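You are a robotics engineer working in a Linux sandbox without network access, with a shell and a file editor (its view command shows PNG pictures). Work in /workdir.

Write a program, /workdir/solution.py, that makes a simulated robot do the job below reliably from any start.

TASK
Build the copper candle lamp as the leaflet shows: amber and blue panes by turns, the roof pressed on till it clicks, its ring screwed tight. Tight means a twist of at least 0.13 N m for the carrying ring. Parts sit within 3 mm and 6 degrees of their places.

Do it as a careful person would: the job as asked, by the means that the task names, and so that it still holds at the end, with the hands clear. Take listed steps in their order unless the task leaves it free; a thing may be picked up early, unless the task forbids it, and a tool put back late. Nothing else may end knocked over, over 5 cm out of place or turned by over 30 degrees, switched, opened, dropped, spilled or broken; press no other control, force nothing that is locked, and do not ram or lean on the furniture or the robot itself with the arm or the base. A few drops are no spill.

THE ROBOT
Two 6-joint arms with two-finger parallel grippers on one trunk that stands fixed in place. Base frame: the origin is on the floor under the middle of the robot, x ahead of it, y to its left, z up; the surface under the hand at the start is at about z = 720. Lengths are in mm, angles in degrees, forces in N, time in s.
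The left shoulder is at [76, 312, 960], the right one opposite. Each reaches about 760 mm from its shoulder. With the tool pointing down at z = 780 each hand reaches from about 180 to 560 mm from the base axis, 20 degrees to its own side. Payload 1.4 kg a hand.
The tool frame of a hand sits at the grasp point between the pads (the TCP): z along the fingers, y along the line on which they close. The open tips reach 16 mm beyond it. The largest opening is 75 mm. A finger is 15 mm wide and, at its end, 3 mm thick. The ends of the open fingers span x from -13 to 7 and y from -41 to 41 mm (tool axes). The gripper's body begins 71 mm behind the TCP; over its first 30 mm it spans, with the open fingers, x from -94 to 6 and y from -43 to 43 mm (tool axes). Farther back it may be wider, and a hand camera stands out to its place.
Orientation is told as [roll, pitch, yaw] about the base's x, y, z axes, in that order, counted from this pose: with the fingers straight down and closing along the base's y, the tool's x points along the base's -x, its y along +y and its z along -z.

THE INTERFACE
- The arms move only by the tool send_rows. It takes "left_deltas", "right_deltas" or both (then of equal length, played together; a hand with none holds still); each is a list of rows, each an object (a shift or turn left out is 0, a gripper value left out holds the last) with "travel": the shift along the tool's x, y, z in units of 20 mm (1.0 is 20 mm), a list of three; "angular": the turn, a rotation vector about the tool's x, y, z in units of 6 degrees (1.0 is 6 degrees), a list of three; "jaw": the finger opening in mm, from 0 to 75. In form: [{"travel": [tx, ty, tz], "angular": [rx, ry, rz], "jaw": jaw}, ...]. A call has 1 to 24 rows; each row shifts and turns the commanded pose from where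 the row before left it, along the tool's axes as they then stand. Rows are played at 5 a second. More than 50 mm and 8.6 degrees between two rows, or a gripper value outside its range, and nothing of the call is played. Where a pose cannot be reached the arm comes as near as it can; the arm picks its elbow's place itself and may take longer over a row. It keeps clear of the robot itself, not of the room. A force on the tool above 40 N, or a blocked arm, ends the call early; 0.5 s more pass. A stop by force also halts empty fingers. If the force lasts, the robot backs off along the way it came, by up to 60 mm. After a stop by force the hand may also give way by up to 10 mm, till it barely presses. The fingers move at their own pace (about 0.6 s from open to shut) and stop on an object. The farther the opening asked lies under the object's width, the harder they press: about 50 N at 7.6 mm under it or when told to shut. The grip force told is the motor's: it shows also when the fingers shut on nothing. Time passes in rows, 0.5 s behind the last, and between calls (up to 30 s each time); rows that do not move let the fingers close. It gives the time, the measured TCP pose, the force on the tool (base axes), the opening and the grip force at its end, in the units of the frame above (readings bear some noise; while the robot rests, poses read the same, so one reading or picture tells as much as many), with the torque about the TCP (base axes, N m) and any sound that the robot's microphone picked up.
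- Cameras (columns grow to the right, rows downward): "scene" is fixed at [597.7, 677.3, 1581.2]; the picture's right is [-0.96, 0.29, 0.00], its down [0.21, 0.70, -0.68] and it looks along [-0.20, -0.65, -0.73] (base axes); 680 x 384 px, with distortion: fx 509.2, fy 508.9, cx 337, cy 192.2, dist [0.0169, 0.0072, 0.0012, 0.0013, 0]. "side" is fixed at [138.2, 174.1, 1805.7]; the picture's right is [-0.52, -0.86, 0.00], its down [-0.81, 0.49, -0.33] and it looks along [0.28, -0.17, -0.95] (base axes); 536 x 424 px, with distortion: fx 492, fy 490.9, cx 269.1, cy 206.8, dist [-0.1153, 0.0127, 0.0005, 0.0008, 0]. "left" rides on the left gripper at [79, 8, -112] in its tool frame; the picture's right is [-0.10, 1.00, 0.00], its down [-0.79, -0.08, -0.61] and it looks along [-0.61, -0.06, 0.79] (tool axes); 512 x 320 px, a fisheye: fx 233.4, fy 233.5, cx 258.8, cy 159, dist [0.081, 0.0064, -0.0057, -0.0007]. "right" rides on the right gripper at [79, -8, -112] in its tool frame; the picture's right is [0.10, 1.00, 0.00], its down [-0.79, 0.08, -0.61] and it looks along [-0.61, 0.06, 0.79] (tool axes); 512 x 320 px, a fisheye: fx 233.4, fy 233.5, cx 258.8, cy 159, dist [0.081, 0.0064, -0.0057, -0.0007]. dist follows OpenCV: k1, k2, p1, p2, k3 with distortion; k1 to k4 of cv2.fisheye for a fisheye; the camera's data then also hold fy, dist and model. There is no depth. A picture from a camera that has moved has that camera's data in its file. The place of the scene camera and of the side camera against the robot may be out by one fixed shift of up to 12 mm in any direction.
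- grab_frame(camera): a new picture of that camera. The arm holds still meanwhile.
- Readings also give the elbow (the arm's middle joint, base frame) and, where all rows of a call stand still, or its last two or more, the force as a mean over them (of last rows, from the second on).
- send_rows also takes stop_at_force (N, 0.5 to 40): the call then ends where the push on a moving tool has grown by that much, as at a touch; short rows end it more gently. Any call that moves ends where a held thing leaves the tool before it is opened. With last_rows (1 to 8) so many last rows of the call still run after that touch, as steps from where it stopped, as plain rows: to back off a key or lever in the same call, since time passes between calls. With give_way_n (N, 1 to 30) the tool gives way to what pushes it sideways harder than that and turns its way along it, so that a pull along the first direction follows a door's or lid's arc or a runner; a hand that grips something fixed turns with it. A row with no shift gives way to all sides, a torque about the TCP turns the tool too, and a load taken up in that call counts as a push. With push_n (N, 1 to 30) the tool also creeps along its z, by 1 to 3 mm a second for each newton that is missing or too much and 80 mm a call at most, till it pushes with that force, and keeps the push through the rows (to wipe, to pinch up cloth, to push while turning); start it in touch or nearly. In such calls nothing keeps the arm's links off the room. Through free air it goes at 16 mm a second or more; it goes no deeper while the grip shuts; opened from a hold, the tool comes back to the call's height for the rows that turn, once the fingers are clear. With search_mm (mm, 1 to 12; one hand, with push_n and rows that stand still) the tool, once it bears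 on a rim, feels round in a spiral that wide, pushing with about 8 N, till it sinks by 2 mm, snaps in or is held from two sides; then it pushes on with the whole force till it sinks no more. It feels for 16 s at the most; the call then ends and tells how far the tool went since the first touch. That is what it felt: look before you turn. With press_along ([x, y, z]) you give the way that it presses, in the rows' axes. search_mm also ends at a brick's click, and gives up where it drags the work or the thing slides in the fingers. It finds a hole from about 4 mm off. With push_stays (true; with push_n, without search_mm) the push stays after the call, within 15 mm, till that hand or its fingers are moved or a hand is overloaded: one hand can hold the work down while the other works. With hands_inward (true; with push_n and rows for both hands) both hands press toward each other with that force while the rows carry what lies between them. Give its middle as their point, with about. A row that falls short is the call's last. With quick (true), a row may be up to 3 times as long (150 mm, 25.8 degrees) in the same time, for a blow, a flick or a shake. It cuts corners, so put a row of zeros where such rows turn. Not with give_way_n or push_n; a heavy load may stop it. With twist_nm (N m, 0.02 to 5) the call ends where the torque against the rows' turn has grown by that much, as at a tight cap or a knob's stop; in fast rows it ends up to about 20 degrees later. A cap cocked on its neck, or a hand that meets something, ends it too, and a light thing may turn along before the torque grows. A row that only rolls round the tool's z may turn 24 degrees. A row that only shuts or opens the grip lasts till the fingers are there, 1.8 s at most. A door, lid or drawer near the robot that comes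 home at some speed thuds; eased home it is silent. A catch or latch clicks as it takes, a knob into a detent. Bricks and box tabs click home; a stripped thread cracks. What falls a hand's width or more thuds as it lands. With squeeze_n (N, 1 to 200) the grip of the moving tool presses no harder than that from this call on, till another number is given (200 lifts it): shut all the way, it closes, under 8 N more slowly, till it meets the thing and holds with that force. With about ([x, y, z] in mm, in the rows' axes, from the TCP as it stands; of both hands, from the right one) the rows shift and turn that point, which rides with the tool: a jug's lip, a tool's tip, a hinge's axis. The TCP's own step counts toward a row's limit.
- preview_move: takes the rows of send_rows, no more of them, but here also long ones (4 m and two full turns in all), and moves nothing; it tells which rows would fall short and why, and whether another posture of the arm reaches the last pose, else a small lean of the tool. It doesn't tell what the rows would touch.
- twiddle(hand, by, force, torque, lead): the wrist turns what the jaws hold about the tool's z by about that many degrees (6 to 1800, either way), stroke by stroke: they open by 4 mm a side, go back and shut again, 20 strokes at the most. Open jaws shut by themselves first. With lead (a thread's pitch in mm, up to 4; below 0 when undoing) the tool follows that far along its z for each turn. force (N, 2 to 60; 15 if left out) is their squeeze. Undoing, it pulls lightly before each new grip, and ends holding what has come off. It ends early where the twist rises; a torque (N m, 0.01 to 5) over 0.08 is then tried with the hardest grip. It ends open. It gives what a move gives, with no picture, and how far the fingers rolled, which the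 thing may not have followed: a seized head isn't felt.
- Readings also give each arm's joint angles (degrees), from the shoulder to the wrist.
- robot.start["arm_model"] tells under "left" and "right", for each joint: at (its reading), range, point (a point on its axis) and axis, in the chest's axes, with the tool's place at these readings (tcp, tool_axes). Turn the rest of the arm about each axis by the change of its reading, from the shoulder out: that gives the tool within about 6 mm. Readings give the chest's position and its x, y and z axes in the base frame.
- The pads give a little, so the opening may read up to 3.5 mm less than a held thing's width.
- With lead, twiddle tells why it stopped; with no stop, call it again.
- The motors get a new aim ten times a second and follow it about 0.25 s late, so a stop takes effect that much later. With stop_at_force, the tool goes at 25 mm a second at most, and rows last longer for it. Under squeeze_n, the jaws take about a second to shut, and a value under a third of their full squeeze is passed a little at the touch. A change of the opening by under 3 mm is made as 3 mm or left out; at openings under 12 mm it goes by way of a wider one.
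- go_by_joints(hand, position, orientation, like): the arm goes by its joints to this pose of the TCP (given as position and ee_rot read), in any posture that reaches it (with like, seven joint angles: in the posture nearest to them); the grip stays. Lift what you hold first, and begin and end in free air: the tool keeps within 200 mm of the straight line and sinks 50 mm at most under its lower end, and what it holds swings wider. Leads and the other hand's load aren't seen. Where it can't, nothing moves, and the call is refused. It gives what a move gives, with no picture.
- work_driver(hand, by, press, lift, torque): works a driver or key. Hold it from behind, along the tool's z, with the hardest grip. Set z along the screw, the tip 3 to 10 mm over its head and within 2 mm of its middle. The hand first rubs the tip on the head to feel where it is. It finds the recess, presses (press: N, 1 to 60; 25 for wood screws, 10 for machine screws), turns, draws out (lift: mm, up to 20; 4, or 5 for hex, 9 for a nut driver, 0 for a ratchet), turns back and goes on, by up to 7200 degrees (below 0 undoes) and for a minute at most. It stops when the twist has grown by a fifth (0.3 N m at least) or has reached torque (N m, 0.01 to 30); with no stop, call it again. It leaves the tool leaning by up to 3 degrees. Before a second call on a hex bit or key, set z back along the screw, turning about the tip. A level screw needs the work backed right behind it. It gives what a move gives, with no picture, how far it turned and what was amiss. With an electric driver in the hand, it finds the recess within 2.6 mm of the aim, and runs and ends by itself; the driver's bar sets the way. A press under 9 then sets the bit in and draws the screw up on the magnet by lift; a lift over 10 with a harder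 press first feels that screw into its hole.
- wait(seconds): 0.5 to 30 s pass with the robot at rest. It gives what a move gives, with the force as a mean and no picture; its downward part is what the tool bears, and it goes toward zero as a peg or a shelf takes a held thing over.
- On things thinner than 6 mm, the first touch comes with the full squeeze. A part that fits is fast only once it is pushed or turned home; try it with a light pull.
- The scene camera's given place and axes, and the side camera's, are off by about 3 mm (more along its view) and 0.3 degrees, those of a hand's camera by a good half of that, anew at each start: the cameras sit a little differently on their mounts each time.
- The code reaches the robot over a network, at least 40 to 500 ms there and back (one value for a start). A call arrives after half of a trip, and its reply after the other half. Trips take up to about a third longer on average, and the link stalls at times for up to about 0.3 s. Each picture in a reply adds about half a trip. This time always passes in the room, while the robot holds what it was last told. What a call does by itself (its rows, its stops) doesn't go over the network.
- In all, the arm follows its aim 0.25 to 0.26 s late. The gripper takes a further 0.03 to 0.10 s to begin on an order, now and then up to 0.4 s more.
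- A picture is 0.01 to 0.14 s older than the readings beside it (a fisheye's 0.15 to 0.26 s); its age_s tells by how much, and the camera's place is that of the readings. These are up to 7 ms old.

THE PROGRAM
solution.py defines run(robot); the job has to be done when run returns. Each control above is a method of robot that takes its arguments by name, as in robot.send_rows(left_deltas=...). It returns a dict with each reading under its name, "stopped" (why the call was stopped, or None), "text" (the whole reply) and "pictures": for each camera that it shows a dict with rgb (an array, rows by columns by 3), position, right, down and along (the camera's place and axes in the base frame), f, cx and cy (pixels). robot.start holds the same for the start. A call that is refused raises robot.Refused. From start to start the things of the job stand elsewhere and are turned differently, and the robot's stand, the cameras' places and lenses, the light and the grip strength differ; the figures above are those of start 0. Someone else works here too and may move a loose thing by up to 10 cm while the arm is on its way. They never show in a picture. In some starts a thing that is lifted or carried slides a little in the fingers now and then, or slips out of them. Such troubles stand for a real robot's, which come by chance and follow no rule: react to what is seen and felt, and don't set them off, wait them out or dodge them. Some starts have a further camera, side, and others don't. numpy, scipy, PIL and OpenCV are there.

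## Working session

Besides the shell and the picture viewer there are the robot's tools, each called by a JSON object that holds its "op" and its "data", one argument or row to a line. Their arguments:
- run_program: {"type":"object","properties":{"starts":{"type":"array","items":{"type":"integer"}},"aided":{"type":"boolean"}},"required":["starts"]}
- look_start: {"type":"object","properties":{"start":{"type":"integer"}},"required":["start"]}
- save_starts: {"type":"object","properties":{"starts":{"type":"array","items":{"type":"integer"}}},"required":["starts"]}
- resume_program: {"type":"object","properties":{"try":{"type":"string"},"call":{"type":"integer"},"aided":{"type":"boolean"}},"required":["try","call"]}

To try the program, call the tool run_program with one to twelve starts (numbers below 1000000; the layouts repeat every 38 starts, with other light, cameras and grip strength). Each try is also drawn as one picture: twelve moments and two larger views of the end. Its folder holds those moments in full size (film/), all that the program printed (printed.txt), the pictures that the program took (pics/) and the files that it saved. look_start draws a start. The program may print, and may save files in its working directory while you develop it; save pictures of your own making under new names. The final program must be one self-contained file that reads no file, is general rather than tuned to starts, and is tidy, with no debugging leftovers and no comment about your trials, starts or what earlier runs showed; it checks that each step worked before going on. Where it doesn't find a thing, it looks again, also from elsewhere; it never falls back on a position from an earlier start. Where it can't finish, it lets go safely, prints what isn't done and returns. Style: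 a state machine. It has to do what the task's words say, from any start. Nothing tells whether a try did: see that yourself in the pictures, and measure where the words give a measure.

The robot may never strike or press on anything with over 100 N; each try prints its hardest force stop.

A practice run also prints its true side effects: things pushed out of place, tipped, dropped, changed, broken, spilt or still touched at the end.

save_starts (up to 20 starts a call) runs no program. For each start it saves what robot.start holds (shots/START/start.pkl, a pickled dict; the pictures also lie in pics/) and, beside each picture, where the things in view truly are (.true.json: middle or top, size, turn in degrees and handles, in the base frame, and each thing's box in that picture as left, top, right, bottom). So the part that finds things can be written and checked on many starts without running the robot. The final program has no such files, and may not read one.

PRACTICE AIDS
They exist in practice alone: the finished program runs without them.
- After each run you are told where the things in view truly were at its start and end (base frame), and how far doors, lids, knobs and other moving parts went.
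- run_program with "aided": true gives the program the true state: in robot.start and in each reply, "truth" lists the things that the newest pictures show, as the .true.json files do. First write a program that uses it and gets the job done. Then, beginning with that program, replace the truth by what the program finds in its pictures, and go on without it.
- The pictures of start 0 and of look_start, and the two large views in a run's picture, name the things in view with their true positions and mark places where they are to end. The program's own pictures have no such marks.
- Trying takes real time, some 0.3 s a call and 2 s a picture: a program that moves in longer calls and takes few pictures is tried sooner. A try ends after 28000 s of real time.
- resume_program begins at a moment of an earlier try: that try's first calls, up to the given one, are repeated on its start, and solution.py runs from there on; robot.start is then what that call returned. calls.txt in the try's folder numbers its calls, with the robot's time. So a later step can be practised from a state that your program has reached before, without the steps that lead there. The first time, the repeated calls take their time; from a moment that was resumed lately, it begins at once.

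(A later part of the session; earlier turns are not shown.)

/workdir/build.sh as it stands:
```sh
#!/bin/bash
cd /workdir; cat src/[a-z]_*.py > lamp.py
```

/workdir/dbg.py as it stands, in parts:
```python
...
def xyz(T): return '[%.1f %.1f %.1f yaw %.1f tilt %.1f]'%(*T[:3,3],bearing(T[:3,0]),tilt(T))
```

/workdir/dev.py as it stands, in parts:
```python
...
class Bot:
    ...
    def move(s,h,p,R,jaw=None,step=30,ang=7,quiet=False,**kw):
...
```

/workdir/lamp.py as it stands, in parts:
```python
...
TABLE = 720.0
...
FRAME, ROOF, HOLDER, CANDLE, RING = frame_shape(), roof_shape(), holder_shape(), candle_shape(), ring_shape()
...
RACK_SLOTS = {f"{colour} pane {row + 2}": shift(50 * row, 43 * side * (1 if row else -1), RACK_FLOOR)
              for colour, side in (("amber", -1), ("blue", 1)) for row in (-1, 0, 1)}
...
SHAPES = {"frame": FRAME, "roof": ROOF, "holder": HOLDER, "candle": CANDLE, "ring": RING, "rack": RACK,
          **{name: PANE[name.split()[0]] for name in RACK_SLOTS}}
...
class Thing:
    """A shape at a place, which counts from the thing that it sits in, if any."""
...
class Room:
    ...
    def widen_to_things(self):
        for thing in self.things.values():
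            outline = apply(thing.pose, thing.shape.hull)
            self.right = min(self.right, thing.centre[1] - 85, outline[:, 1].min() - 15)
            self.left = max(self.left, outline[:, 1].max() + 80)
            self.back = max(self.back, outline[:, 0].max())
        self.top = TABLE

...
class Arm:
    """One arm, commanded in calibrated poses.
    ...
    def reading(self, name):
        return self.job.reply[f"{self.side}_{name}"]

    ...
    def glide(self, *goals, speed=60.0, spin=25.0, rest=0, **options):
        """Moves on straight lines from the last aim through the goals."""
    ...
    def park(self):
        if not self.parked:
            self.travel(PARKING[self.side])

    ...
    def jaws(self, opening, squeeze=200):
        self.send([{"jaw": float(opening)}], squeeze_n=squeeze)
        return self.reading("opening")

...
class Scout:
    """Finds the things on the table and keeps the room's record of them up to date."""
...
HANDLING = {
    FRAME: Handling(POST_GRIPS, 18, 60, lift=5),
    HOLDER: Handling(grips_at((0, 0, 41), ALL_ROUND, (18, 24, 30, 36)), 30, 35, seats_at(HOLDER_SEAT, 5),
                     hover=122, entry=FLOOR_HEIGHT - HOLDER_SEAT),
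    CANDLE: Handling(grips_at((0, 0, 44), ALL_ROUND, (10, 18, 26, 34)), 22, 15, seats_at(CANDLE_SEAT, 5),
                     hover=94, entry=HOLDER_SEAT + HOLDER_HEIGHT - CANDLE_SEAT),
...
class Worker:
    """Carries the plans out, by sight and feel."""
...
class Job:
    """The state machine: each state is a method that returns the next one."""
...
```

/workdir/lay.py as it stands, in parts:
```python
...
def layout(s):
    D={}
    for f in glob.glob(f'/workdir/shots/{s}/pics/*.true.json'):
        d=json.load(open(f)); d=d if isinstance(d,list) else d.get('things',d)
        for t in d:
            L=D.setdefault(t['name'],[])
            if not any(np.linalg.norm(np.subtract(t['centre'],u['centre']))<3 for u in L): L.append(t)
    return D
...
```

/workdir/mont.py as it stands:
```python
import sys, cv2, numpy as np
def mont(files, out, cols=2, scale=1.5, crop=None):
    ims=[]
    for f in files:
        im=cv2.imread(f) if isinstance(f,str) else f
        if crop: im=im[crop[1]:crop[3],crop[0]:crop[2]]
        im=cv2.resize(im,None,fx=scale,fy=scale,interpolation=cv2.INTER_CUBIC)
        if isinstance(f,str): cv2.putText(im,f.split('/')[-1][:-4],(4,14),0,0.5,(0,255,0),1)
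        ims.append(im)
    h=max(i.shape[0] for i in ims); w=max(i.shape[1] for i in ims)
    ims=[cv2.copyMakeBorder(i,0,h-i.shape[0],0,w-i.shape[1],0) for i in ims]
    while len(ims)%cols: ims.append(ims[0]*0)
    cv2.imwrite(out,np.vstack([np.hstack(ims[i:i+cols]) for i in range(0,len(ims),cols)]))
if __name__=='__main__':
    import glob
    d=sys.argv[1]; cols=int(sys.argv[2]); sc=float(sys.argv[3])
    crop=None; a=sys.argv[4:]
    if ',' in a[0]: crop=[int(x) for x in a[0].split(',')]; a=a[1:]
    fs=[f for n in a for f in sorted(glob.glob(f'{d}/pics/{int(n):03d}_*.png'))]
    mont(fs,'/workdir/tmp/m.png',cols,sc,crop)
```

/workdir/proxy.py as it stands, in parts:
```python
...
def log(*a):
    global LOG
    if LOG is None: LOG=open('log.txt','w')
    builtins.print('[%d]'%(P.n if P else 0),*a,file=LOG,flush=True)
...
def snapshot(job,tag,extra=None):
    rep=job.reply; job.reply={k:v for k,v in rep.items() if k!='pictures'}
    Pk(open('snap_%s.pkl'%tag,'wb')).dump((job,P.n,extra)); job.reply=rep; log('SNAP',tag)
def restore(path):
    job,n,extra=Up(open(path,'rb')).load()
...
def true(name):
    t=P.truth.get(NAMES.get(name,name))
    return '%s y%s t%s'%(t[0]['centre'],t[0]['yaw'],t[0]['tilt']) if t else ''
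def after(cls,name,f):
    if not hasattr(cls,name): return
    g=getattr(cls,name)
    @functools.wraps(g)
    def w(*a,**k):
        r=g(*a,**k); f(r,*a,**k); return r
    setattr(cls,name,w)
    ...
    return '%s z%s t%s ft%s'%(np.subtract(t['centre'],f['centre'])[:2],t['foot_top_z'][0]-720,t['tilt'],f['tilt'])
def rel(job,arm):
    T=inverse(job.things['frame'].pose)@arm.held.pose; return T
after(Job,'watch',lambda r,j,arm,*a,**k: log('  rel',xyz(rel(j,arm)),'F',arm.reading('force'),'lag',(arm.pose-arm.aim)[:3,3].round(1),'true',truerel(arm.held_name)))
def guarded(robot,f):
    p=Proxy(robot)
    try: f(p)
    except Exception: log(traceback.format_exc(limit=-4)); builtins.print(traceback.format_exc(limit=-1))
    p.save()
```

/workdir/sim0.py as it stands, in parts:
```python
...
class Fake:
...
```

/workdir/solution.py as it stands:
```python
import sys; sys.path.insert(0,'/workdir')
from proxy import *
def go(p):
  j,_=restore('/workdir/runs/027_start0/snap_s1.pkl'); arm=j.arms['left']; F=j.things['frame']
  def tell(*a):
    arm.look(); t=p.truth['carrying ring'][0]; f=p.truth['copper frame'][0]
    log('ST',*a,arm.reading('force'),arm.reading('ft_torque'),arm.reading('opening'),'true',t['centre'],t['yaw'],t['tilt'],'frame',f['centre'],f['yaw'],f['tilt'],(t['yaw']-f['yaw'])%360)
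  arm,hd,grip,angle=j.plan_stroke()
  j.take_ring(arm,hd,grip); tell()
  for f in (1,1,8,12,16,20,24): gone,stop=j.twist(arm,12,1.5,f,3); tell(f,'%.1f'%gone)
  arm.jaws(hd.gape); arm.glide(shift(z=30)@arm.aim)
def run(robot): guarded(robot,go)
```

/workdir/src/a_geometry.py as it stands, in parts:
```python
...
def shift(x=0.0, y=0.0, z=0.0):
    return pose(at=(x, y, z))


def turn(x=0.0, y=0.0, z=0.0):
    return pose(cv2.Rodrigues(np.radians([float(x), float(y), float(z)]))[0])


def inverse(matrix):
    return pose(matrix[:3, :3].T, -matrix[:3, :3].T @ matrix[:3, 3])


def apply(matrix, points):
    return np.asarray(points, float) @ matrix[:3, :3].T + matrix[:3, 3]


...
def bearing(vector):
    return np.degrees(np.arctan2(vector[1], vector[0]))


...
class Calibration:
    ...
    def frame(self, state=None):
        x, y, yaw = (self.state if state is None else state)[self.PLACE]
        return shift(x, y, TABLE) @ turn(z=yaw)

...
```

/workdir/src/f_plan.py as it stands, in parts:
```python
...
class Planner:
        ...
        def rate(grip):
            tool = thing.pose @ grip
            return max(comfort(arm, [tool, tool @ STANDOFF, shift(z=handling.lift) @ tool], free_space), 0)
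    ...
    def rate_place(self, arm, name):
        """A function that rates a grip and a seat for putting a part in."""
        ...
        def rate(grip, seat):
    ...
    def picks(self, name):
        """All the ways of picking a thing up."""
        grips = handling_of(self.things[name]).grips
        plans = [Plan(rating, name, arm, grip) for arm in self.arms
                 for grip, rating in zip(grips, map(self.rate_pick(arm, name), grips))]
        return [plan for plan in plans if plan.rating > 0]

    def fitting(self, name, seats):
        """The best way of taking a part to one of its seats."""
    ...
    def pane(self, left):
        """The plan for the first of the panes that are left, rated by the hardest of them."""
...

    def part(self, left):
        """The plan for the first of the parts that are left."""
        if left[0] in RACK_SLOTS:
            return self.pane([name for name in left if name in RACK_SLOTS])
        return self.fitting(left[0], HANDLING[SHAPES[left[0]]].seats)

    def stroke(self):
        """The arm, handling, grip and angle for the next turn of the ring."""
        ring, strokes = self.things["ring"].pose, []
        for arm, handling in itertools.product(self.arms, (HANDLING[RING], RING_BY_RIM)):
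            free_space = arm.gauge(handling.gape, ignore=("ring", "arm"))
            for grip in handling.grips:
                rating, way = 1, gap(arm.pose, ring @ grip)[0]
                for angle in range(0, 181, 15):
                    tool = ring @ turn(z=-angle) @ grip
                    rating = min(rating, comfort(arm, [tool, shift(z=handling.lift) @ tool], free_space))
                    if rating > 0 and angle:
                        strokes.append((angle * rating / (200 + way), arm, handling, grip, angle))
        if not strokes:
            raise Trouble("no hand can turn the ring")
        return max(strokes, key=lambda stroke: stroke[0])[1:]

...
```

```bash
cd /workdir && cat dbg.py sim0.py lay.py lg.sh tiles.py pic.py; ls; ls runs | tail -30; du -sh runs; df -h . | tail -1
```

```text
"""development helpers"""
import pickle, glob, json, numpy as np, cv2, lamp as L
from lamp import *
from mont import mont
np.set_printoptions(precision=2,suppress=True,linewidth=170)
def raw(view): return np.clip(view.image*150,0,255).astype(np.uint8)[...,::-1].copy()
def draw(s,scale=3,pad=15,text=''):
    u=s.pixels; im=raw(s.view); H,W=im.shape[:2]
    x0,y0=np.clip(u.min(0)-pad,0,[W-20,H-20]).astype(int); x1,y1=np.clip(u.max(0)+pad,[x0+20,y0+20],[W,H]).astype(int)
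    if scale>20: scale=scale/max(x1-x0,y1-y0)
    im=cv2.resize(im[y0:y1,x0:x1],None,fx=scale,fy=scale,interpolation=cv2.INTER_CUBIC)
    for p,w in zip(u,s.on_edge):
        q=((p-[x0,y0]+.5)*scale-.5).round().astype(int); cv2.circle(im,tuple(map(int,q)),1 if scale>2.5 else 0,(0,255,0) if w>.3 else (255,0,255),-1)
    cv2.putText(im,'%s %.2f/%.2f'%(text,s.match,s.shown),(2,12),0,.42,(0,255,255),1)
    return im
def xyz(T): return '[%.1f %.1f %.1f yaw %.1f tilt %.1f]'%(*T[:3,3],bearing(T[:3,0]),tilt(T))
"""kinematic stand-in for the robot, to test planning offline"""
from dbg import *
class Fake:
    def __init__(s,n):
        s.start=pickle.load(open(f'/workdir/shots/{n}/start.pkl','rb')); s.o=dict(s.start); s.rows=0
    def send_rows(s,**k):
        for side in SHOULDER:
            T=read_pose(s.o,side)
            for r in k.get(side+'_deltas',[]):
                t=np.array(r.get('travel',[0,0,0]))*20; a=np.array(r.get('angular',[0,0,0]))*6
                assert np.linalg.norm(t)<50 and np.linalg.norm(a)<8.6,(t,a)
                T=T@shift(*t)@turn(*a); s.rows+=1
                if 'jaw' in r: s.o[side+'_opening']=r['jaw']
            s.o[side+'_position']=list(T[:3,3]); s.o[side+'_ee_rot']=Rotation.from_matrix(T[:3,:3]@np.diag([-1,1,-1.])).as_euler('xyz',degrees=True)
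        s.o['stopped']=None; return dict(s.o)
    def grab_frame(s,camera): return s.start
if __name__=='__main__':
  import time
  for n in range(38):
    f=Fake(n); j=Job(f); t=time.time()
    try: j.survey()
    except Trouble as e: print(n,e,[xyz(a.pose) for a in j.arms.values()],len(j.views))
    print(n,f.rows,'%.1f'%(time.time()-t),end='; ')
import json,glob,numpy as np
def layout(s):
    D={}
    for f in glob.glob(f'/workdir/shots/{s}/pics/*.true.json'):
        d=json.load(open(f)); d=d if isinstance(d,list) else d.get('things',d)
        for t in d:
            L=D.setdefault(t['name'],[])
            if not any(np.linalg.norm(np.subtract(t['centre'],u['centre']))<3 for u in L): L.append(t)
    return D
if __name__=='__main__':
    for s in range(38):
        D=layout(s); pg=D.get('button peg')
        g=lambda n: np.array(D[n][0]['centre'][:2]) if n in D else np.full(2,np.nan)
        if pg: p=np.min([t['centre'][:2] for t in pg],0); c=p+[-129,-959]
        else: c=np.full(2,np.nan)
        pan=np.mean([t['centre'][:2] for n in('amber pane','blue pane') for t in D.get(n,[])],0)
        f=lambda v:'%4.0f,%4.0f'%tuple(v)
        print('%2d'%s,'corner',f(c),'| F',f(g('copper frame')),'H',f(g('candle holder')),'C',f(g('short candle')),'Rf',f(g('copper roof')),'Rg',f(g('carrying ring')),'%4.0f'%(D['carrying ring'][0]['yaw'] if 'carrying ring' in D else np.nan),'P',f(pan),'%4.0f'%D['blue pane'][0]['yaw'])
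#!/bin/bash
# lg.sh [pattern] : logs of the newest run
cd /workdir/runs; n=$(ls | sort | tail -1 | cut -d_ -f1); for d in ${n}_*; do echo "== $d"; grep -E "${1:-.}" $d/log.txt | cut -c1-${2:-230}; done
"""tiles.py RUN cols n1 n2 ... (call numbers; a-b ranges) [name filter] -> tmp/m.png"""
import sys,pickle,cv2,numpy as np,glob
run=sorted(glob.glob('/workdir/runs/'+sys.argv[1]+'*'))[0]; cols=int(sys.argv[2]); want=set(); flt=''
for a in sys.argv[3:]:
    if not a[0].isdigit(): flt=a
    elif '-' in a: x,y=a.split('-'); want|=set(range(int(x),int(y)+1))
    else: want.add(int(a))
T=[cv2.imdecode(b,1) for n,t,b in pickle.load(open(run+'/tiles.pkl','rb')) if n in want and flt in t]
H=max(t.shape[0] for t in T); W=max(t.shape[1] for t in T); M=np.zeros((H*((len(T)+cols-1)//cols),W*min(cols,len(T)),3),np.uint8)
for i,t in enumerate(T): M[i//cols*H:][:t.shape[0],i%cols*W:][:,:t.shape[1]]=t
cv2.imwrite('/workdir/tmp/m.png',M); print(M.shape)
"""pic.py RUN cols scale [x0,y0,x1,y1] calls... -> tmp/m.png (raw pictures by call number)"""
import sys,pickle,glob,cv2,numpy as np
from mont import mont
run=sorted(glob.glob('/workdir/runs/'+sys.argv[1]+'*'))[0]; a=sys.argv[4:]; crop=None
if ',' in a[0]: crop=[int(x) for x in a[0].split(',')]; a=a[1:]
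log=pickle.load(open(run+'/log.pkl','rb')); first=0
try: first=int(open(run+'/first.txt').read())
except Exception: pass
ims=[]
for n in a:
    name,k,o=log[int(n)-first]; im=o['pictures'][k['camera']]['rgb'][...,::-1].copy()
    if crop: im=im[crop[1]:crop[3],crop[0]:crop[2]].copy()
    cv2.putText(im,n,(2,10),0,.35,(0,255,0),1); ims.append(im)
mont(ims,'/workdir/tmp/m.png',int(sys.argv[2]),float(sys.argv[3]))
__pycache__
build.sh
dbg.py
dev.py
fitshape.py
lamp.py
lay.py
lg.sh
mont.py
pic.py
pics
proxy.py
runs
shots
sim0.py
solution.py
src
start0
t1.py
t10.py
t11.py
t12.py
t13.py
t2.py
t20.py
t21.py
t22.py
t23.py
t24.py
t25.py
t26.py
t27.py
t28.py
t3.py
t4.py
t5.py
t6.py
t7.py
t8.py
t9.py
tiles.py
tmp
vcat.py
vis.py
007_start12
007_start13
007_start31
007_start7
008_start0
008_start22
008_start31
009_start0
009_start22
010_start0
010_start22
011_start0
011_start22
012_start0
013_start0
014_start0
015_start0
016_start0
017_start0
018_start0
019_start0
020_start0
021_start0
022_start0
023_start0
024_start0
025_start0
026_start0
027_start0
028_start0
948M	runs
/dev/vda        252G  2.5G   79G   4% /
```

```bash
cd /workdir && python - <<'E'
s=open('proxy.py').read()
s=s.replace("""def rel(job,arm):
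    T=inverse(job.things['frame'].pose)@arm.held.pose; return T
after(Job,'watch',""","""def rel(job,arm):
    T=inverse(job.things['frame'].pose)@arm.held.pose; return T
def plantext(p):
    if p.arm is None: return 'none'
    return '%s %s %.2f meet=%s spot=%s'%(p.name,p.arm.side,p.rating,p.meeting is not None,xyz(p.spot) if p.spot is not None else None)
def before(cls,name,f):
    g=getattr(cls,name)
    @functools.wraps(g)
    def w(*a,**k):
        f(*a,**k); return g(*a,**k)
    setattr(cls,name,w)
SNAPS=[True]
def entering(name):
    def f(j):
        log('STATE',name,j.left[:1],plantext(j.plan),'t=%.0f'%j.reply.get('clock',0))
        if SNAPS[0] and P and name in ('choose','put_in','screw','recover'): snapshot(j,'%s%d'%(name,P.n),name)
    return f
for nm in 'survey choose slide_frame move_part pick hand_over put_in screw recover withdraw report'.split(): before(Job,nm,entering(nm))
after(Worker,'turn_ring',lambda r,w,arm,h,angle: log('  stroke',arm.side,angle,'tight',r,'ring',xyz(w.things['ring'].place),'frame',xyz(w.frame.pose),'true',true('ring'),true('frame')))
after(Arm,'twist',lambda r,a,*b,**k: log('  twist',b[1:],'gone %.1f'%r,a.reading('force'),a.reading('ft_torque')))
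after(Arm,'press',lambda r,a,*b,**k: log('  press',b,k,a.reading('force'),a.job.reply.get('heard'),[l for l in a.job.reply['text'].split('\\n') if 'felt' in l or 'sank' in l or 'first touch' in l][:1]))
after(Worker,'watch',""")
s=s.replace("log('SNAP',tag)","")
s=s.replace("job.reply=rep; \n","job.reply=rep\n")
open('proxy.py','w').write(s)
E
grep -n "job.reply=rep" proxy.py
cat > dev_full.py <<'E'
import sys; sys.path.insert(0,'/workdir')
from proxy import *
def run(robot): guarded(robot,lambda p: Job(p).run())
E
cp dev_full.py solution.py; ./build.sh; python -c "import solution"; cat shots/0/pics/000_scene.true.json | head -c 2500
```

```text
40:    Pk(open('snap_%s.pkl'%tag,'wb')).dump((job,P.n,extra)); job.reply=rep
{"time_s": 0.0, "things": [{"name": "copper frame", "centre": [460.0, -56.0, 780.0], "size": [157.0, 136.0, 120.0], "yaw": -146.0, "tilt": 0, "foot_top_z": [720.0, 840.0], "box": [266, 152, 335, 237]}, {"name": "candle holder", "centre": [440.0, -229.0, 743.0], "size": [38.0, 38.0, 46.0], "yaw": 93.0, "tilt": 0, "foot_top_z": [720.0, 766.0], "box": [284, 140, 299, 163]}, {"name": "short candle", "centre": [370.0, 97.0, 750.0], "size": [22.0, 22.0, 61.0], "yaw": 65.0, "tilt": 0, "foot_top_z": [720.0, 781.0], "box": [356, 233, 368, 259]}, {"name": "amber pane", "centre": [509.0, 236.0, 777.0], "size": [53.0, 3.0, 98.0], "yaw": -113.0, "tilt": 0, "foot_top_z": [728.0, 826.0], "box": [309, 288, 317, 339]}, {"name": "blue pane", "centre": [474.0, 157.0, 777.0], "size": [53.0, 3.0, 98.0], "yaw": -113.0, "tilt": 0, "foot_top_z": [728.0, 826.0], "box": [316, 248, 323, 297]}, {"name": "amber pane", "centre": [520.0, 137.0, 777.0], "size": [53.0, 3.0, 98.0], "yaw": -113.0, "tilt": 0, "foot_top_z": [728.0, 826.0], "box": [288, 245, 298, 294]}, {"name": "blue pane",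 "centre": [554.0, 216.0, 777.0], "size": [53.0, 3.0, 98.0], "yaw": -113.0, "tilt": 0, "foot_top_z": [728.0, 826.0], "box": [279, 285, 290, 336]}, {"name": "amber pane", "centre": [600.0, 196.0, 777.0], "size": [53.0, 3.0, 98.0], "yaw": -113.0, "tilt": 0, "foot_top_z": [728.0, 826.0], "box": [249, 282, 263, 334]}, {"name": "blue pane", "centre": [566.0, 117.0, 777.0], "size": [53.0, 3.0, 98.0], "yaw": -113.0, "tilt": 0, "foot_top_z": [728.0, 826.0], "box": [261, 244, 272, 292]}, {"name": "copper roof", "centre": [572.0, -253.0, 765.0], "size": [159.0, 138.0, 91.0], "yaw": -90.0, "tilt": 0, "foot_top_z": [720.0, 811.0], "box": [205, 133, 267, 183]}, {"name": "carrying ring", "centre": [460.0, -386.0, 728.0], "size": [39.0, 22.0, 50.0], "yaw": 161.0, "tilt": 102, "foot_top_z": [712.0, 744.0], "box": [262, 109, 277, 126]}, {"name": "button peg", "centre": [440.0, 440.0, 748.0], "size": [18.0, 18.0, 41.0], "yaw": 180.0, "tilt": 0, "foot_top_z": [728.0, 769.0]}, {"name": "button peg", "centre": [490.0, 440.0, 748.0], "size": [18.0, 18.0, 41.0], "yaw": 180.0, "tilt": 0, "foot_top_z": [728.0, 769.0]}, {"name": "cedar rail", "centre": [545.0, 440.0, 801.0], "size": [48.0, 28.0, 146.0], "yaw": -90.0, "tilt": 0, "foot_top_z": [728.0, 874.0]}, {"name": "drilled stile", "centre": [390.0, 700.0, 738.0], "size": [270.0, 34.0, 36.0], "yaw": -90.0, "tilt": 0, "foot_top_z": [720.0, 756.0]}, {"name": "rail rack", "centre": [
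```

```bash
cd /workdir && grep -h "see ring" runs/019_start0/log.txt runs/020_start0/log.txt | head -5; grep -h "see frame" runs/011_start0/log.txt | head -2;  grep -h "see roof" runs/01[34]_start0/log.txt | head -2; python lay.py
```

```text
[332]   see ring 0.82/0.96 [453.4 -405.2 732.3 yaw 161.9 tilt 102.0] [460.0, -386.0, 728.0] y161.0 t102
[334]   see ring 0.78/0.63 [453.8 -405.1 730.3 yaw 162.7 tilt 102.1] [460.0, -386.0, 728.0] y161.0 t102
[336]   see ring 0.72/0.38 [454.2 -404.2 729.2 yaw 162.9 tilt 102.1] [460.0, -386.0, 728.0] y161.0 t102
[338]   see ring 0.88/0.32 [453.7 -404.4 729.3 yaw 161.6 tilt 102.1] [460.0, -386.0, 728.0] y161.0 t102
[62]   see frame 0.90/0.68 [458.9 -51.8 720.0 yaw 35.1 tilt 0.1] [460.0, -56.0, 780.0] y-146.0 t0
[64]   see frame 0.94/0.67 [458.5 -51.2 720.2 yaw 35.3 tilt 0.1] [460.0, -56.0, 780.0] y-146.0 t0
[279]   see roof 0.83/0.66 [570.1 -248.6 720.5 yaw 30.7 tilt 0.5] [572.0, -253.0, 765.0] y-90.0 t0
[281]   see roof 0.74/0.70 [571.2 -247.9 720.6 yaw 30.4 tilt 0.5] [572.0, -253.0, 765.0] y-90.0 t0
 0 corner  311,-519 | F  460, -56 H  440,-229 C  370,  97 Rf  572,-253 Rg  460,-386  161 P  537, 176 -113
 1 corner  311,-469 | F  446,  -5 H  446,-338 C  363, 208 Rf  575,-230 Rg  449,-144  162 P  558, 200  -88
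 2 corner  311,-369 | F  408, -50 H  539,  20 C  361, 169 Rf  572,-144 Rg  430,-213   66 P  538, 264  -98
 3 corner  261,-469 | F  487, -27 H  360,   5 C  313, 132 Rf  564,-235 Rg  388,-170   51 P  450, 242 -124
 4 corner  211,-519 | F  408, -27 H  284,-127 C  266,  56 Rf  453,-282 Rg  274,-196   88 P  329, 194 -101
 5 corner  261,-519 | F  484, -56 H  333,  -8 C  318, 129 Rf  522,-271 Rg  367,-236  -38 P  452, 165  -77
 6 corner  211,-369 | F  345,  73 H  508, 159 C  285, 294 Rf  474,-146 Rg  262,-221  102 P  450, 332 -101
 7 corner  361,-419 | F  571,  28 H  429,  19 C  392,  82 Rf  609,-180 Rg  472,-270   33 P  506, 249 -105
 8 corner  361,-469 | F  547,  30 H  389,  34 C  395, 136 Rf  611,-257 Rg  424, -71   96 P  549, 228  -91
 9 corner  311,-419 | F  491,  27 H  448,-167 C  324, 113 Rf  575,-180 Rg  379,-215  -80 P  530, 307 -106
10 corner  261,-469 | F  406, -14 H  524,-202 C  358, 107 Rf  499,-353 Rg  425,-209  168 P  479, 246  -57
11 corner  361,-519 | F  523, -32 H  440,-233 C  382, -74 Rf  625,-280 Rg  403,-161 -174 P  528, 176  -77
12 corner  211,-419 | F  364,  62 H  247, 263 C  216,  70 Rf  451,-133 Rg  349,-257 -149 P  384, 285  -91
13 corner  261,-319 | F  322,  -3 H  399,-228 C  410, 147 Rf  527, -86 Rg  385,-146  -77 P  470, 284 -101
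14 corner  311,-419 | F  481,  19 H  603, -29 C  347, -34 Rf  543,-229 Rg  380,-198  -36 P  515, 280  -82
15 corner  361,-469 | F  505,  19 H  386, -43 C  398, 111 Rf  510,-282 Rg  506,-136  -27 P  483, 238  -91
16 corner  311,-419 | F  379,  42 H  546, -21 C  332, 163 Rf  567,-175 Rg  457,-250  177 P  482, 302  -57
17 corner  361,-419 | F  500, -23 H  641, -59 C  473, 148 Rf  527,-311 Rg  432,-184   82 P  522, 291  -76
18 corner  261,-469 | F  498,  35 H  389, -97 C  405, 244 Rf  509,-261 Rg  351,-250 -156 P  507, 222  -90
19 corner  361,-419 | F  567,  -8 H  425, -82 C  407, 198 Rf  596,-257 Rg  420,-302  -77 P  552, 272  -57
20 corner  311,-469 | F  516,   0 H  354, -42 C  407, -22 Rf  617,-252 Rg  427,-260 -138 P  463, 250  -80
21 corner  311,-519 | F  527, -32 H  387,-136 C  401,  58 Rf  561,-250 Rg  438,-254   16 P  526, 198  -93
22 corner  261,-469 | F  484,  -9 H  397,-363 C  344, 102 Rf  501,-210 Rg  317,-238  142 P  494, 210  -90
23 corner  261,-519 | F  468, -20 H  546,-158 C  347, -50 Rf  512,-279 Rg  332,-152 -100 P  428, 177 -104
24 corner  311,-519 | F  421, -50 H  488,-284 C  390, 109 Rf  629,-280 Rg  493,-388  -61 P  520, 180  -95
25 corner  261,-369 | F  455,  48 H  602, -49 C  299, 228 Rf  544,-236 Rg  390,-175    1 P  459, 321 -104
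26 corner  261,-469 | F  506,  14 H  321,  -2 C  320, 118 Rf  477,-313 Rg  484,-126  177 P  495, 220 -109
27 corner  261,-419 | F  486,  77 H  390,-161 C  358, 219 Rf  514,-211 Rg  452, -64  -48 P  521, 279  -89
28 corner  311,-419 | F  431, -26 H  359,-195 C  505, 132 Rf  668,-203 Rg  444,-214   43 P  436, 296 -118
29 corner  311,-469 | F  449, -63 H  387,  60 C  417, 206 Rf  571,-239 Rg  413,-190 -169 P  527, 174  -97
30 corner  311,-419 | F  548,  29 H  389, -70 C  353,  48 Rf  544,-182 Rg  422,-157  113 P  468, 240  -85
31 corner  361,-519 | F  525, -90 H  448,-383 C  555,  18 Rf  613,-290 Rg  452,-288  -80 P  489, 186  -88
32 corner  261,-469 | F  452, -39 H  349,-200 C  385,  88 Rf  504,-226 Rg  309, -23   87 P  478, 217  -95
33 corner  311,-469 | F  484,   4 H  529,-132 C  365, 178 Rf  579,-260 Rg  382,-177 -153 P  518, 224  -98
34 corner  311,-469 | F  543,   5 H  380,-190 C  355, 107 Rf  557,-216 Rg  381, -24  106 P  531, 240 -108
35 corner  261,-519 | F  457, -40 H  302, -92 C  323, 156 Rf  491,-369 Rg  353,-282  166 P  473, 165  -79
36 corner  211,-469 | F  425, -55 H  294, -74 C  248, 130 Rf  545,-287 Rg  362,-227   83 P  368, 185  -90
37 corner  261,-419 | F  475,  71 H  334,   5 C  365, 120 Rf  479,-129 Rg  335,-107 -151 P  485, 309  -84
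```

```bash
cd /workdir && cat > sim1.py <<'E'
"""whole job on a kinematic stand-in with perfect sight: tests plans and routes offline"""
import sys,time,builtins
from dbg import *
from sim0 import Fake
from lay import layout
class Refused(Exception): pass
Fake.Refused=Refused
Fake.wait=lambda s,seconds: dict(s.o)
def truth_things(n):
    D=layout(n); T={}
    def std(name):
        t=D[name][0]; return shift(*t['centre'][:2],TABLE)@turn(z=t['yaw'])
    T['frame']=std('copper frame'); T['roof']=std('copper roof'); T['holder']=std('candle holder'); T['candle']=std('short candle')
    t=D['carrying ring'][0]
    if t['tilt']>45:
        r=turn(z=t['yaw'])@RING.rests[0][0]; T['ring']=shift(*(np.array(t['centre'])-apply(r,RING.centre))[:2],TABLE)@r
    else: T['ring']=std('carrying ring')
    P={c:np.array([t['centre'][:2] for t in D[c+' pane']]) for c in ('amber','blue')}
    mid=np.vstack(list(P.values())).mean(0); best=None
    for yaw in (90,-90):
        R=shift(*mid,TABLE)@turn(z=D['blue pane'][0]['yaw']+yaw)
        e=sum(np.linalg.norm(P[k.split()[0]]-(R@s)[:2,3],axis=1).min() for k,s in RACK_SLOTS.items())
        if best is None or e<best[0]: best=(e,R)
    T['rack']=best[1]
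    front=np.min([t['centre'][:2] for t in D['button peg']],0)[0]-129 if 'button peg' in D else 300
    return T,front,best[0]
def patch():
    Arm.look=lambda a: None
    Scout.sight=lambda s,v,name,turned=0: None
    Scout.sight_held=lambda *a,**k: None
    Worker.check_seated=lambda *a,**k: None
    def ros(s,v,guess,turned=0):
        p=inverse(s.things['frame'].pose)@guess; return shift(z=min(p[2,3],197))@turn(z=bearing(p[:3,0]))
    Scout.ring_on_stud=ros
    def close_on(a,h): a.jaws(h.width); return True
    Arm.close_on=close_on
    def press(a,force,rows=2,**k):
        h=HANDLING[a.held.shape]; z=(inverse(a.job.things['frame'].pose)@a.held.pose)[2,3]
        a.glide(shift(z=h.seats[0][2,3]+1-z)@a.aim)
    Arm.press=press
    Arm.heard=lambda a,s: True
    tr=Worker.turn_ring
    def turn_ring(w,arm,h,angle):
        tr(w,arm,h,angle); w.total=getattr(w,'total',0)+angle; return w.total>1100
    Worker.turn_ring=turn_ring
def play(n,move=None,seed=0):
    f=Fake(n); j=Job(f); T,front,err=truth_things(n); out=[]
    rng=np.random.default_rng(seed)
    def survey(s=None):
        for a in j.arms.values(): a.park()
        for k,v in T.items(): j.things[k]=Thing(SHAPES[k],v)
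        j.things.update({p:Thing(SHAPES[p],s,j.things['rack']) for p,s in RACK_SLOTS.items()})
        j.room.front=front; j.room.widen_to_things()
        if move: move(j,rng)
    j.scout.survey=survey
    L.print=lambda *a: out.append('!'+' '.join(map(str,a)))
    for nm in ('slide_frame','move_part','pick','screw'):
        def wrapper(nm=nm,g=getattr(j,nm)):
            p=j.plan
            if nm=='screw': j.n=getattr(j,'n',0)+1
            else: out.append('%s%s%s%.2f%s'%({'pick':'','slide_frame':'SLIDE:','move_part':'MOVE:'}[nm],p.name[0]+p.name[-1],p.arm.side[0].upper(),p.rating,'*' if p.meeting else ''))
            return g()
        setattr(j,nm,wrapper)
    t=time.time(); j.run()
    builtins.print(n,'err%.0f'%err if err>12 else '',' '.join(out),'strokes',getattr(j,'n',0),'rows',f.rows,'%.0fs'%(time.time()-t),flush=True)
    return j
if __name__=='__main__':
    patch()
    for n in (map(int,sys.argv[1:]) if sys.argv[1:] else range(38)): play(n)
E
timeout 550 python sim1.py 0 1 2 3
```

```text
Traceback (most recent call last):
  File "/workdir/sim1.py", line 69, in <module>
    for n in (map(int,sys.argv[1:]) if sys.argv[1:] else range(38)): play(n)
                                                                     ~~~~^^^
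  File "/workdir/sim1.py", line 64, in play
    t=time.time(); j.run()
                   ~~~~~^^
  File "/workdir/lamp.py", line 1743, in run
    state = state()
  File "/workdir/lamp.py", line 1766, in choose
    plan = way(self.left)
  File "/workdir/lamp.py", line 1406, in sliding
    frame, picks = self.things["frame"], self.picks("frame")
                                         ~~~~~~~~~~^^^^^^^^^
  File "/workdir/lamp.py", line 1291, in picks
    grips = handling_of(self.things[name]).grips
            ~~~~~~~~~~~^^^^^^^^^^^^^^^^^^^
  File "/workdir/lamp.py", line 1239, in handling_of
    return (LYING if thing.lying else HANDLING)[thing.shape]
           ~~~~~~~~~~~~~~~~~~~~~~~~~~~~~~~~~~~~^^^^^^^^^^^^^
KeyError: <lamp.Shape object at 0x7f5df58c0b90>
```

```bash
cd /workdir && python - <<'E'
s=open('src/f_plan.py').read()
old=s[s.index("    def part(self, left):"):s.index("    def stroke(self):")]
new='''    def part(self, left):
        """The plan for the first of the parts that are left."""
        if left[0] not in RACK_SLOTS:
            return self.fitting(left[0], HANDLING[SHAPES[left[0]]].seats)
        plan = self.pane([name for name in left if name in RACK_SLOTS])
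        if self.can_slide(left) and plan.rating > 0:
            return plan._replace(rating=min(plan.rating, self.outlook("roof"), self.outlook("ring")))
        return plan

    @staticmethod
    def can_slide(left):
        """The frame is slid by a post, which the fingers can't get round once panes are in."""
        return set(RACK_SLOTS) <= set(left)

    def outlook(self, name):
        """How well the handier arm could put a part in, wherever that part now stands."""
        handling = HANDLING[SHAPES[name]]
        return max(rate(grip, seat) for rate in (self.rate_place(arm, name) for arm in self.arms)
                   for grip in handling.grips for seat in handling.seats)

'''
s=s.replace(old,new)
s=s.replace('''        frame, picks = self.things["frame"], self.picks("frame")
''','''        frame, picks = self.things["frame"], self.picks("frame") if self.can_slide(left) else []
''')
open('src/f_plan.py','w').write(s)
E
./build.sh; (timeout 570 python sim1.py $(seq 0 2 37) > tmp/s1a.txt 2>&1 & timeout 570 python sim1.py $(seq 1 2 37) > tmp/s1b.txt 2>&1; wait); cat tmp/s1a.txt tmp/s1b.txt | sort -n | cut -c1-420
```

```text
0  hrR0.49 ceL1.00 SLIDE:feR0.46 a1L0.46 a2L0.46 a3L0.47 b1L0.49 b2L0.49 b3L0.50 rfR1.00 MOVE:rgR0.19 rgR0.67* !The lamp is built. strokes 12 rows 1754 24s
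1  hrR0.49 ceL1.00 a1L0.20 a2L0.24 a3L0.24 b1L0.24 b2L0.24 b3L0.44 rfR1.00 rgR0.45* !The lamp is built. strokes 12 rows 1658 12s
2  hrL0.49 ceL1.00 SLIDE:feR0.47 a1L0.47 a2L0.47 a3L0.48 b1L0.51 b2L0.51 b3L0.51 rfR0.98 rgR0.46* !The lamp is built. strokes 12 rows 1717 14s
3  hrR0.48 ceR0.99 SLIDE:feR0.48 a1L0.48 a2L0.48 a3L0.48 b1L0.48 b2L0.48 b3L0.48 rfR0.99 rgR0.63* !The lamp is built. strokes 12 rows 1658 15s
4  hrL0.49 ceL0.99 a1L0.25 a2L0.31 a3L0.31 b1L0.32 b2L0.42 b3L0.47 rfR1.00 rgR0.61* !The lamp is built. strokes 12 rows 1637 13s
5  hrR0.49 ceR0.99 SLIDE:feR0.47 a1L0.47 a2L0.47 a3L0.47 b1L0.47 b2L0.47 b3R0.48 rfR0.99 rgR0.66* !The lamp is built. strokes 12 rows 1736 16s
6  hrL0.49 ceL0.92 a1L0.44 a2L0.44 a3L0.45 b1L0.45 b2L0.45 b3L0.45 rfR1.00 rgR0.32* !The lamp is built. strokes 12 rows 1632 13s
7  SLIDE:feR0.30 hrR0.30 ceR0.96 SLIDE:feR0.43 a1L0.43 a2L0.43 a3L0.43 b1L0.43 b2L0.43 b3L0.43 rfR1.00 rgR0.53* !The lamp is built. strokes 12 rows 1703 14s
8  hrL0.33 ceL0.86 SLIDE:feR0.43 a1L0.43 a2L0.43 a3L0.43 b1L0.46 b2L0.46 b3L0.59 rfR1.00 rgR0.11* !The lamp is built. strokes 12 rows 1678 33s
9  hrR0.44 ceL1.00 SLIDE:feR0.48 a1L0.48 a2L0.48 a3L0.48 b1L0.50 b2L0.50 b3L0.50 rfR0.95 rgR0.09* !The lamp is built. strokes 12 rows 1755 35s
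10  hrR0.49 ceL1.00 a1L0.40 a2L0.41 a3L0.41 b1L0.43 b2L0.43 b3L0.57 rfR0.99 rgR0.63* !The lamp is built. strokes 12 rows 1685 13s
11  hrR0.46 ceR0.99 SLIDE:feR0.39 a1L0.39 a2L0.39 a3L0.39 b1L0.40 b2L0.40 b3L0.55 rfR1.00 rgR0.54* !The lamp is built. strokes 12 rows 1727 13s
12  hrL0.37 ceR0.72 a1L0.42 a2L0.42 a3L0.42 b1L0.42 b2L0.42 b3L0.42 rfR1.00 MOVE:rgR0.19 rgR0.65* !The lamp is built. strokes 12 rows 1644 20s
13  hrR0.42 ceL1.00 a1L0.38 a2L0.38 a3L0.38 b1L0.38 b2L0.38 b3L0.38 rfR1.00 rgR0.67* !The lamp is built. strokes 12 rows 1720 14s
14  MOVE:hrR0.44 hrR0.49 ceR0.99 SLIDE:feL0.48 a1L0.48 a2L0.48 a3L0.48 b1L0.50 b2L0.51 b3L0.59 rfR0.99 rgR0.66* !The lamp is built. strokes 12 rows 1780 16s
15  hrL0.49 ceL0.99 SLIDE:feR0.43 a1L0.43 a2L0.43 a3L0.43 b1L0.46 b2L0.46 b3L0.59 rfR1.00 rgR0.54* !The lamp is built. strokes 12 rows 1694 12s
16  hrR0.49 ceR1.00 a1L0.34 a2L0.34 a3L0.34 b1L0.36 b2L0.36 b3L0.57 rfR1.00 rgR0.15* !The lamp is built. strokes 12 rows 1712 20s
17  !Setback: no hand can put the holder in !Setback: no hand can put the holder in !Setback: no hand can put the holder in !Setback: no hand can put the holder in !Setback: no hand can put the holder in !Setback: no hand can put the holder in !Setback: no hand can put the holder in !Not done: the holder is not put in; the candle is not put in; the amber pane 1 is not put in; the amber pane 2 is not put in; the amber
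18  hrL0.49 ceL1.00 SLIDE:feR0.48 a1L0.48 a2L0.48 a3L0.48 b1L0.50 b2L0.51 b3L0.59 rfR0.99 rgR0.51* !The lamp is built. strokes 12 rows 1681 13s
19  SLIDE:feL0.49 hrL0.49 ceL1.00 a1L0.38 a2L0.38 a3L0.38 b1L0.38 b2L0.45 b3L0.45 rfR1.00 rgR0.67* !The lamp is built. strokes 12 rows 1721 11s
20  hrL0.40 ceL0.84 SLIDE:feR0.48 a1L0.48 a2L0.48 a3L0.48 b1L0.50 b2L0.50 b3L0.62 rfR1.00 MOVE:rgR0.11 rgR0.67* !The lamp is built. strokes 12 rows 1809 27s
21  hrR0.45 ceR0.99 SLIDE:feR0.47 a1L0.47 a2L0.47 a3L0.47 b1L0.47 b2L0.47 b3L0.47 rfR1.00 rgR0.60* !The lamp is built. strokes 12 rows 1670 13s
22  hrR0.49 ceR1.00 SLIDE:feL0.48 a1L0.48 a2L0.48 a3L0.48 b1L0.50 b2L0.51 b3L0.59 rfR1.00 rgR0.66* !The lamp is built. strokes 12 rows 1663 13s
23  hrR0.49 ceR1.00 SLIDE:feL0.48 a1L0.48 a2L0.48 a3L0.48 b1L0.51 b2L0.51 b3L0.62 rfR0.99 rgR0.66* !The lamp is built. strokes 12 rows 1704 15s
24  hrR0.49 ceL1.00 SLIDE:feR0.45 a1L0.45 a2L0.45 a3L0.45 b1L0.47 b2L0.47 b3L0.47 rfR1.00 rgR0.65* !The lamp is built. strokes 12 rows 1738 13s
25  MOVE:hrR0.49 hrR0.49 ceL0.97 SLIDE:feL0.48 a1L0.48 a2L0.48 a3L0.48 b1L0.48 b2L0.48 b3L0.48 rfR0.99 rgR0.63* !The lamp is built. strokes 12 rows 1772 18s
26  hrL0.49 ceL0.99 SLIDE:feR0.48 a1L0.48 a2L0.48 a3L0.48 b1L0.48 b2L0.48 b3L0.48 rfR1.00 rgR0.63* !The lamp is built. strokes 12 rows 1673 13s
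27  hrL0.49 ceL1.00 a1L0.38 a2L0.40 a3L0.40 b1L0.40 b2L0.40 b3L0.59 rfR0.91 MOVE:rgR0.10 rgR0.66* !The lamp is built. strokes 12 rows 1694 23s
28  hrR0.48 ceL1.00 a1L0.33 a2L0.33 a3L0.33 b1L0.33 b2L0.38 b3L0.38 rfR0.72 rgR0.44* !The lamp is built. strokes 12 rows 1684 12s
29  hrR0.49 ceL1.00 SLIDE:feL0.46 a1L0.46 a2L0.46 a3L0.46 b1L0.48 b2L0.48 b3L0.48 rfR0.99 rgR0.60* !The lamp is built. strokes 12 rows 1654 13s
30  hrL0.30 ceL0.83 SLIDE:feL0.48 a1L0.48 a2L0.48 a3L0.48 b1L0.50 b2L0.50 b3L0.61 rfR0.95 rgR0.67* !The lamp is built. strokes 12 rows 1675 14s
31  hrR0.49 ceR0.38 SLIDE:feR0.40 a1L0.40 a2L0.40 a3L0.40 b1L0.41 b2L0.42 b3L0.58 rfR1.00 rgR0.79 !The lamp is built. strokes 12 rows 1603 10s
32  hrR0.49 ceL0.99 SLIDE:feR0.42 a1L0.42 a2L0.42 a3L0.42 b1L0.46 b2L0.46 b3L0.59 rfR0.99 rgR0.10* !The lamp is built. strokes 12 rows 1763 15s
33  hrR0.49 ceL1.00 SLIDE:feR0.48 a1L0.48 a2L0.48 a3L0.48 b1L0.51 b2L0.51 b3L0.59 rfR1.00 rgR0.61* !The lamp is built. strokes 12 rows 1728 13s
34  SLIDE:feL0.31 hrL0.31 ceL1.00 a1L0.35 a2L0.35 a3L0.35 b1L0.35 b2L0.35 b3L0.35 rfR0.92 rgR0.47* !The lamp is built. strokes 12 rows 1637 11s
35  hrR0.49 ceR1.00 SLIDE:feL0.48 a1L0.48 a2L0.48 a3L0.48 b1L0.50 b2L0.50 b3L0.58 rfR1.00 rgR0.62* !The lamp is built. strokes 12 rows 1696 14s
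36  hrL0.49 ceR1.00 a1L0.23 a2R0.23 a3L0.23 b1L0.23 b2L0.23 b3R0.23 rfR0.99 rgR0.66* !The lamp is built. strokes 12 rows 1704 13s
37  hrL0.49 ceL0.99 SLIDE:feL0.49 a1L0.49 a2L0.49 a3L0.49 b1L0.51 b2L0.51 b3L0.63 rfR1.00 rgR0.60* !The lamp is built. strokes 12 rows 1636 13s
```

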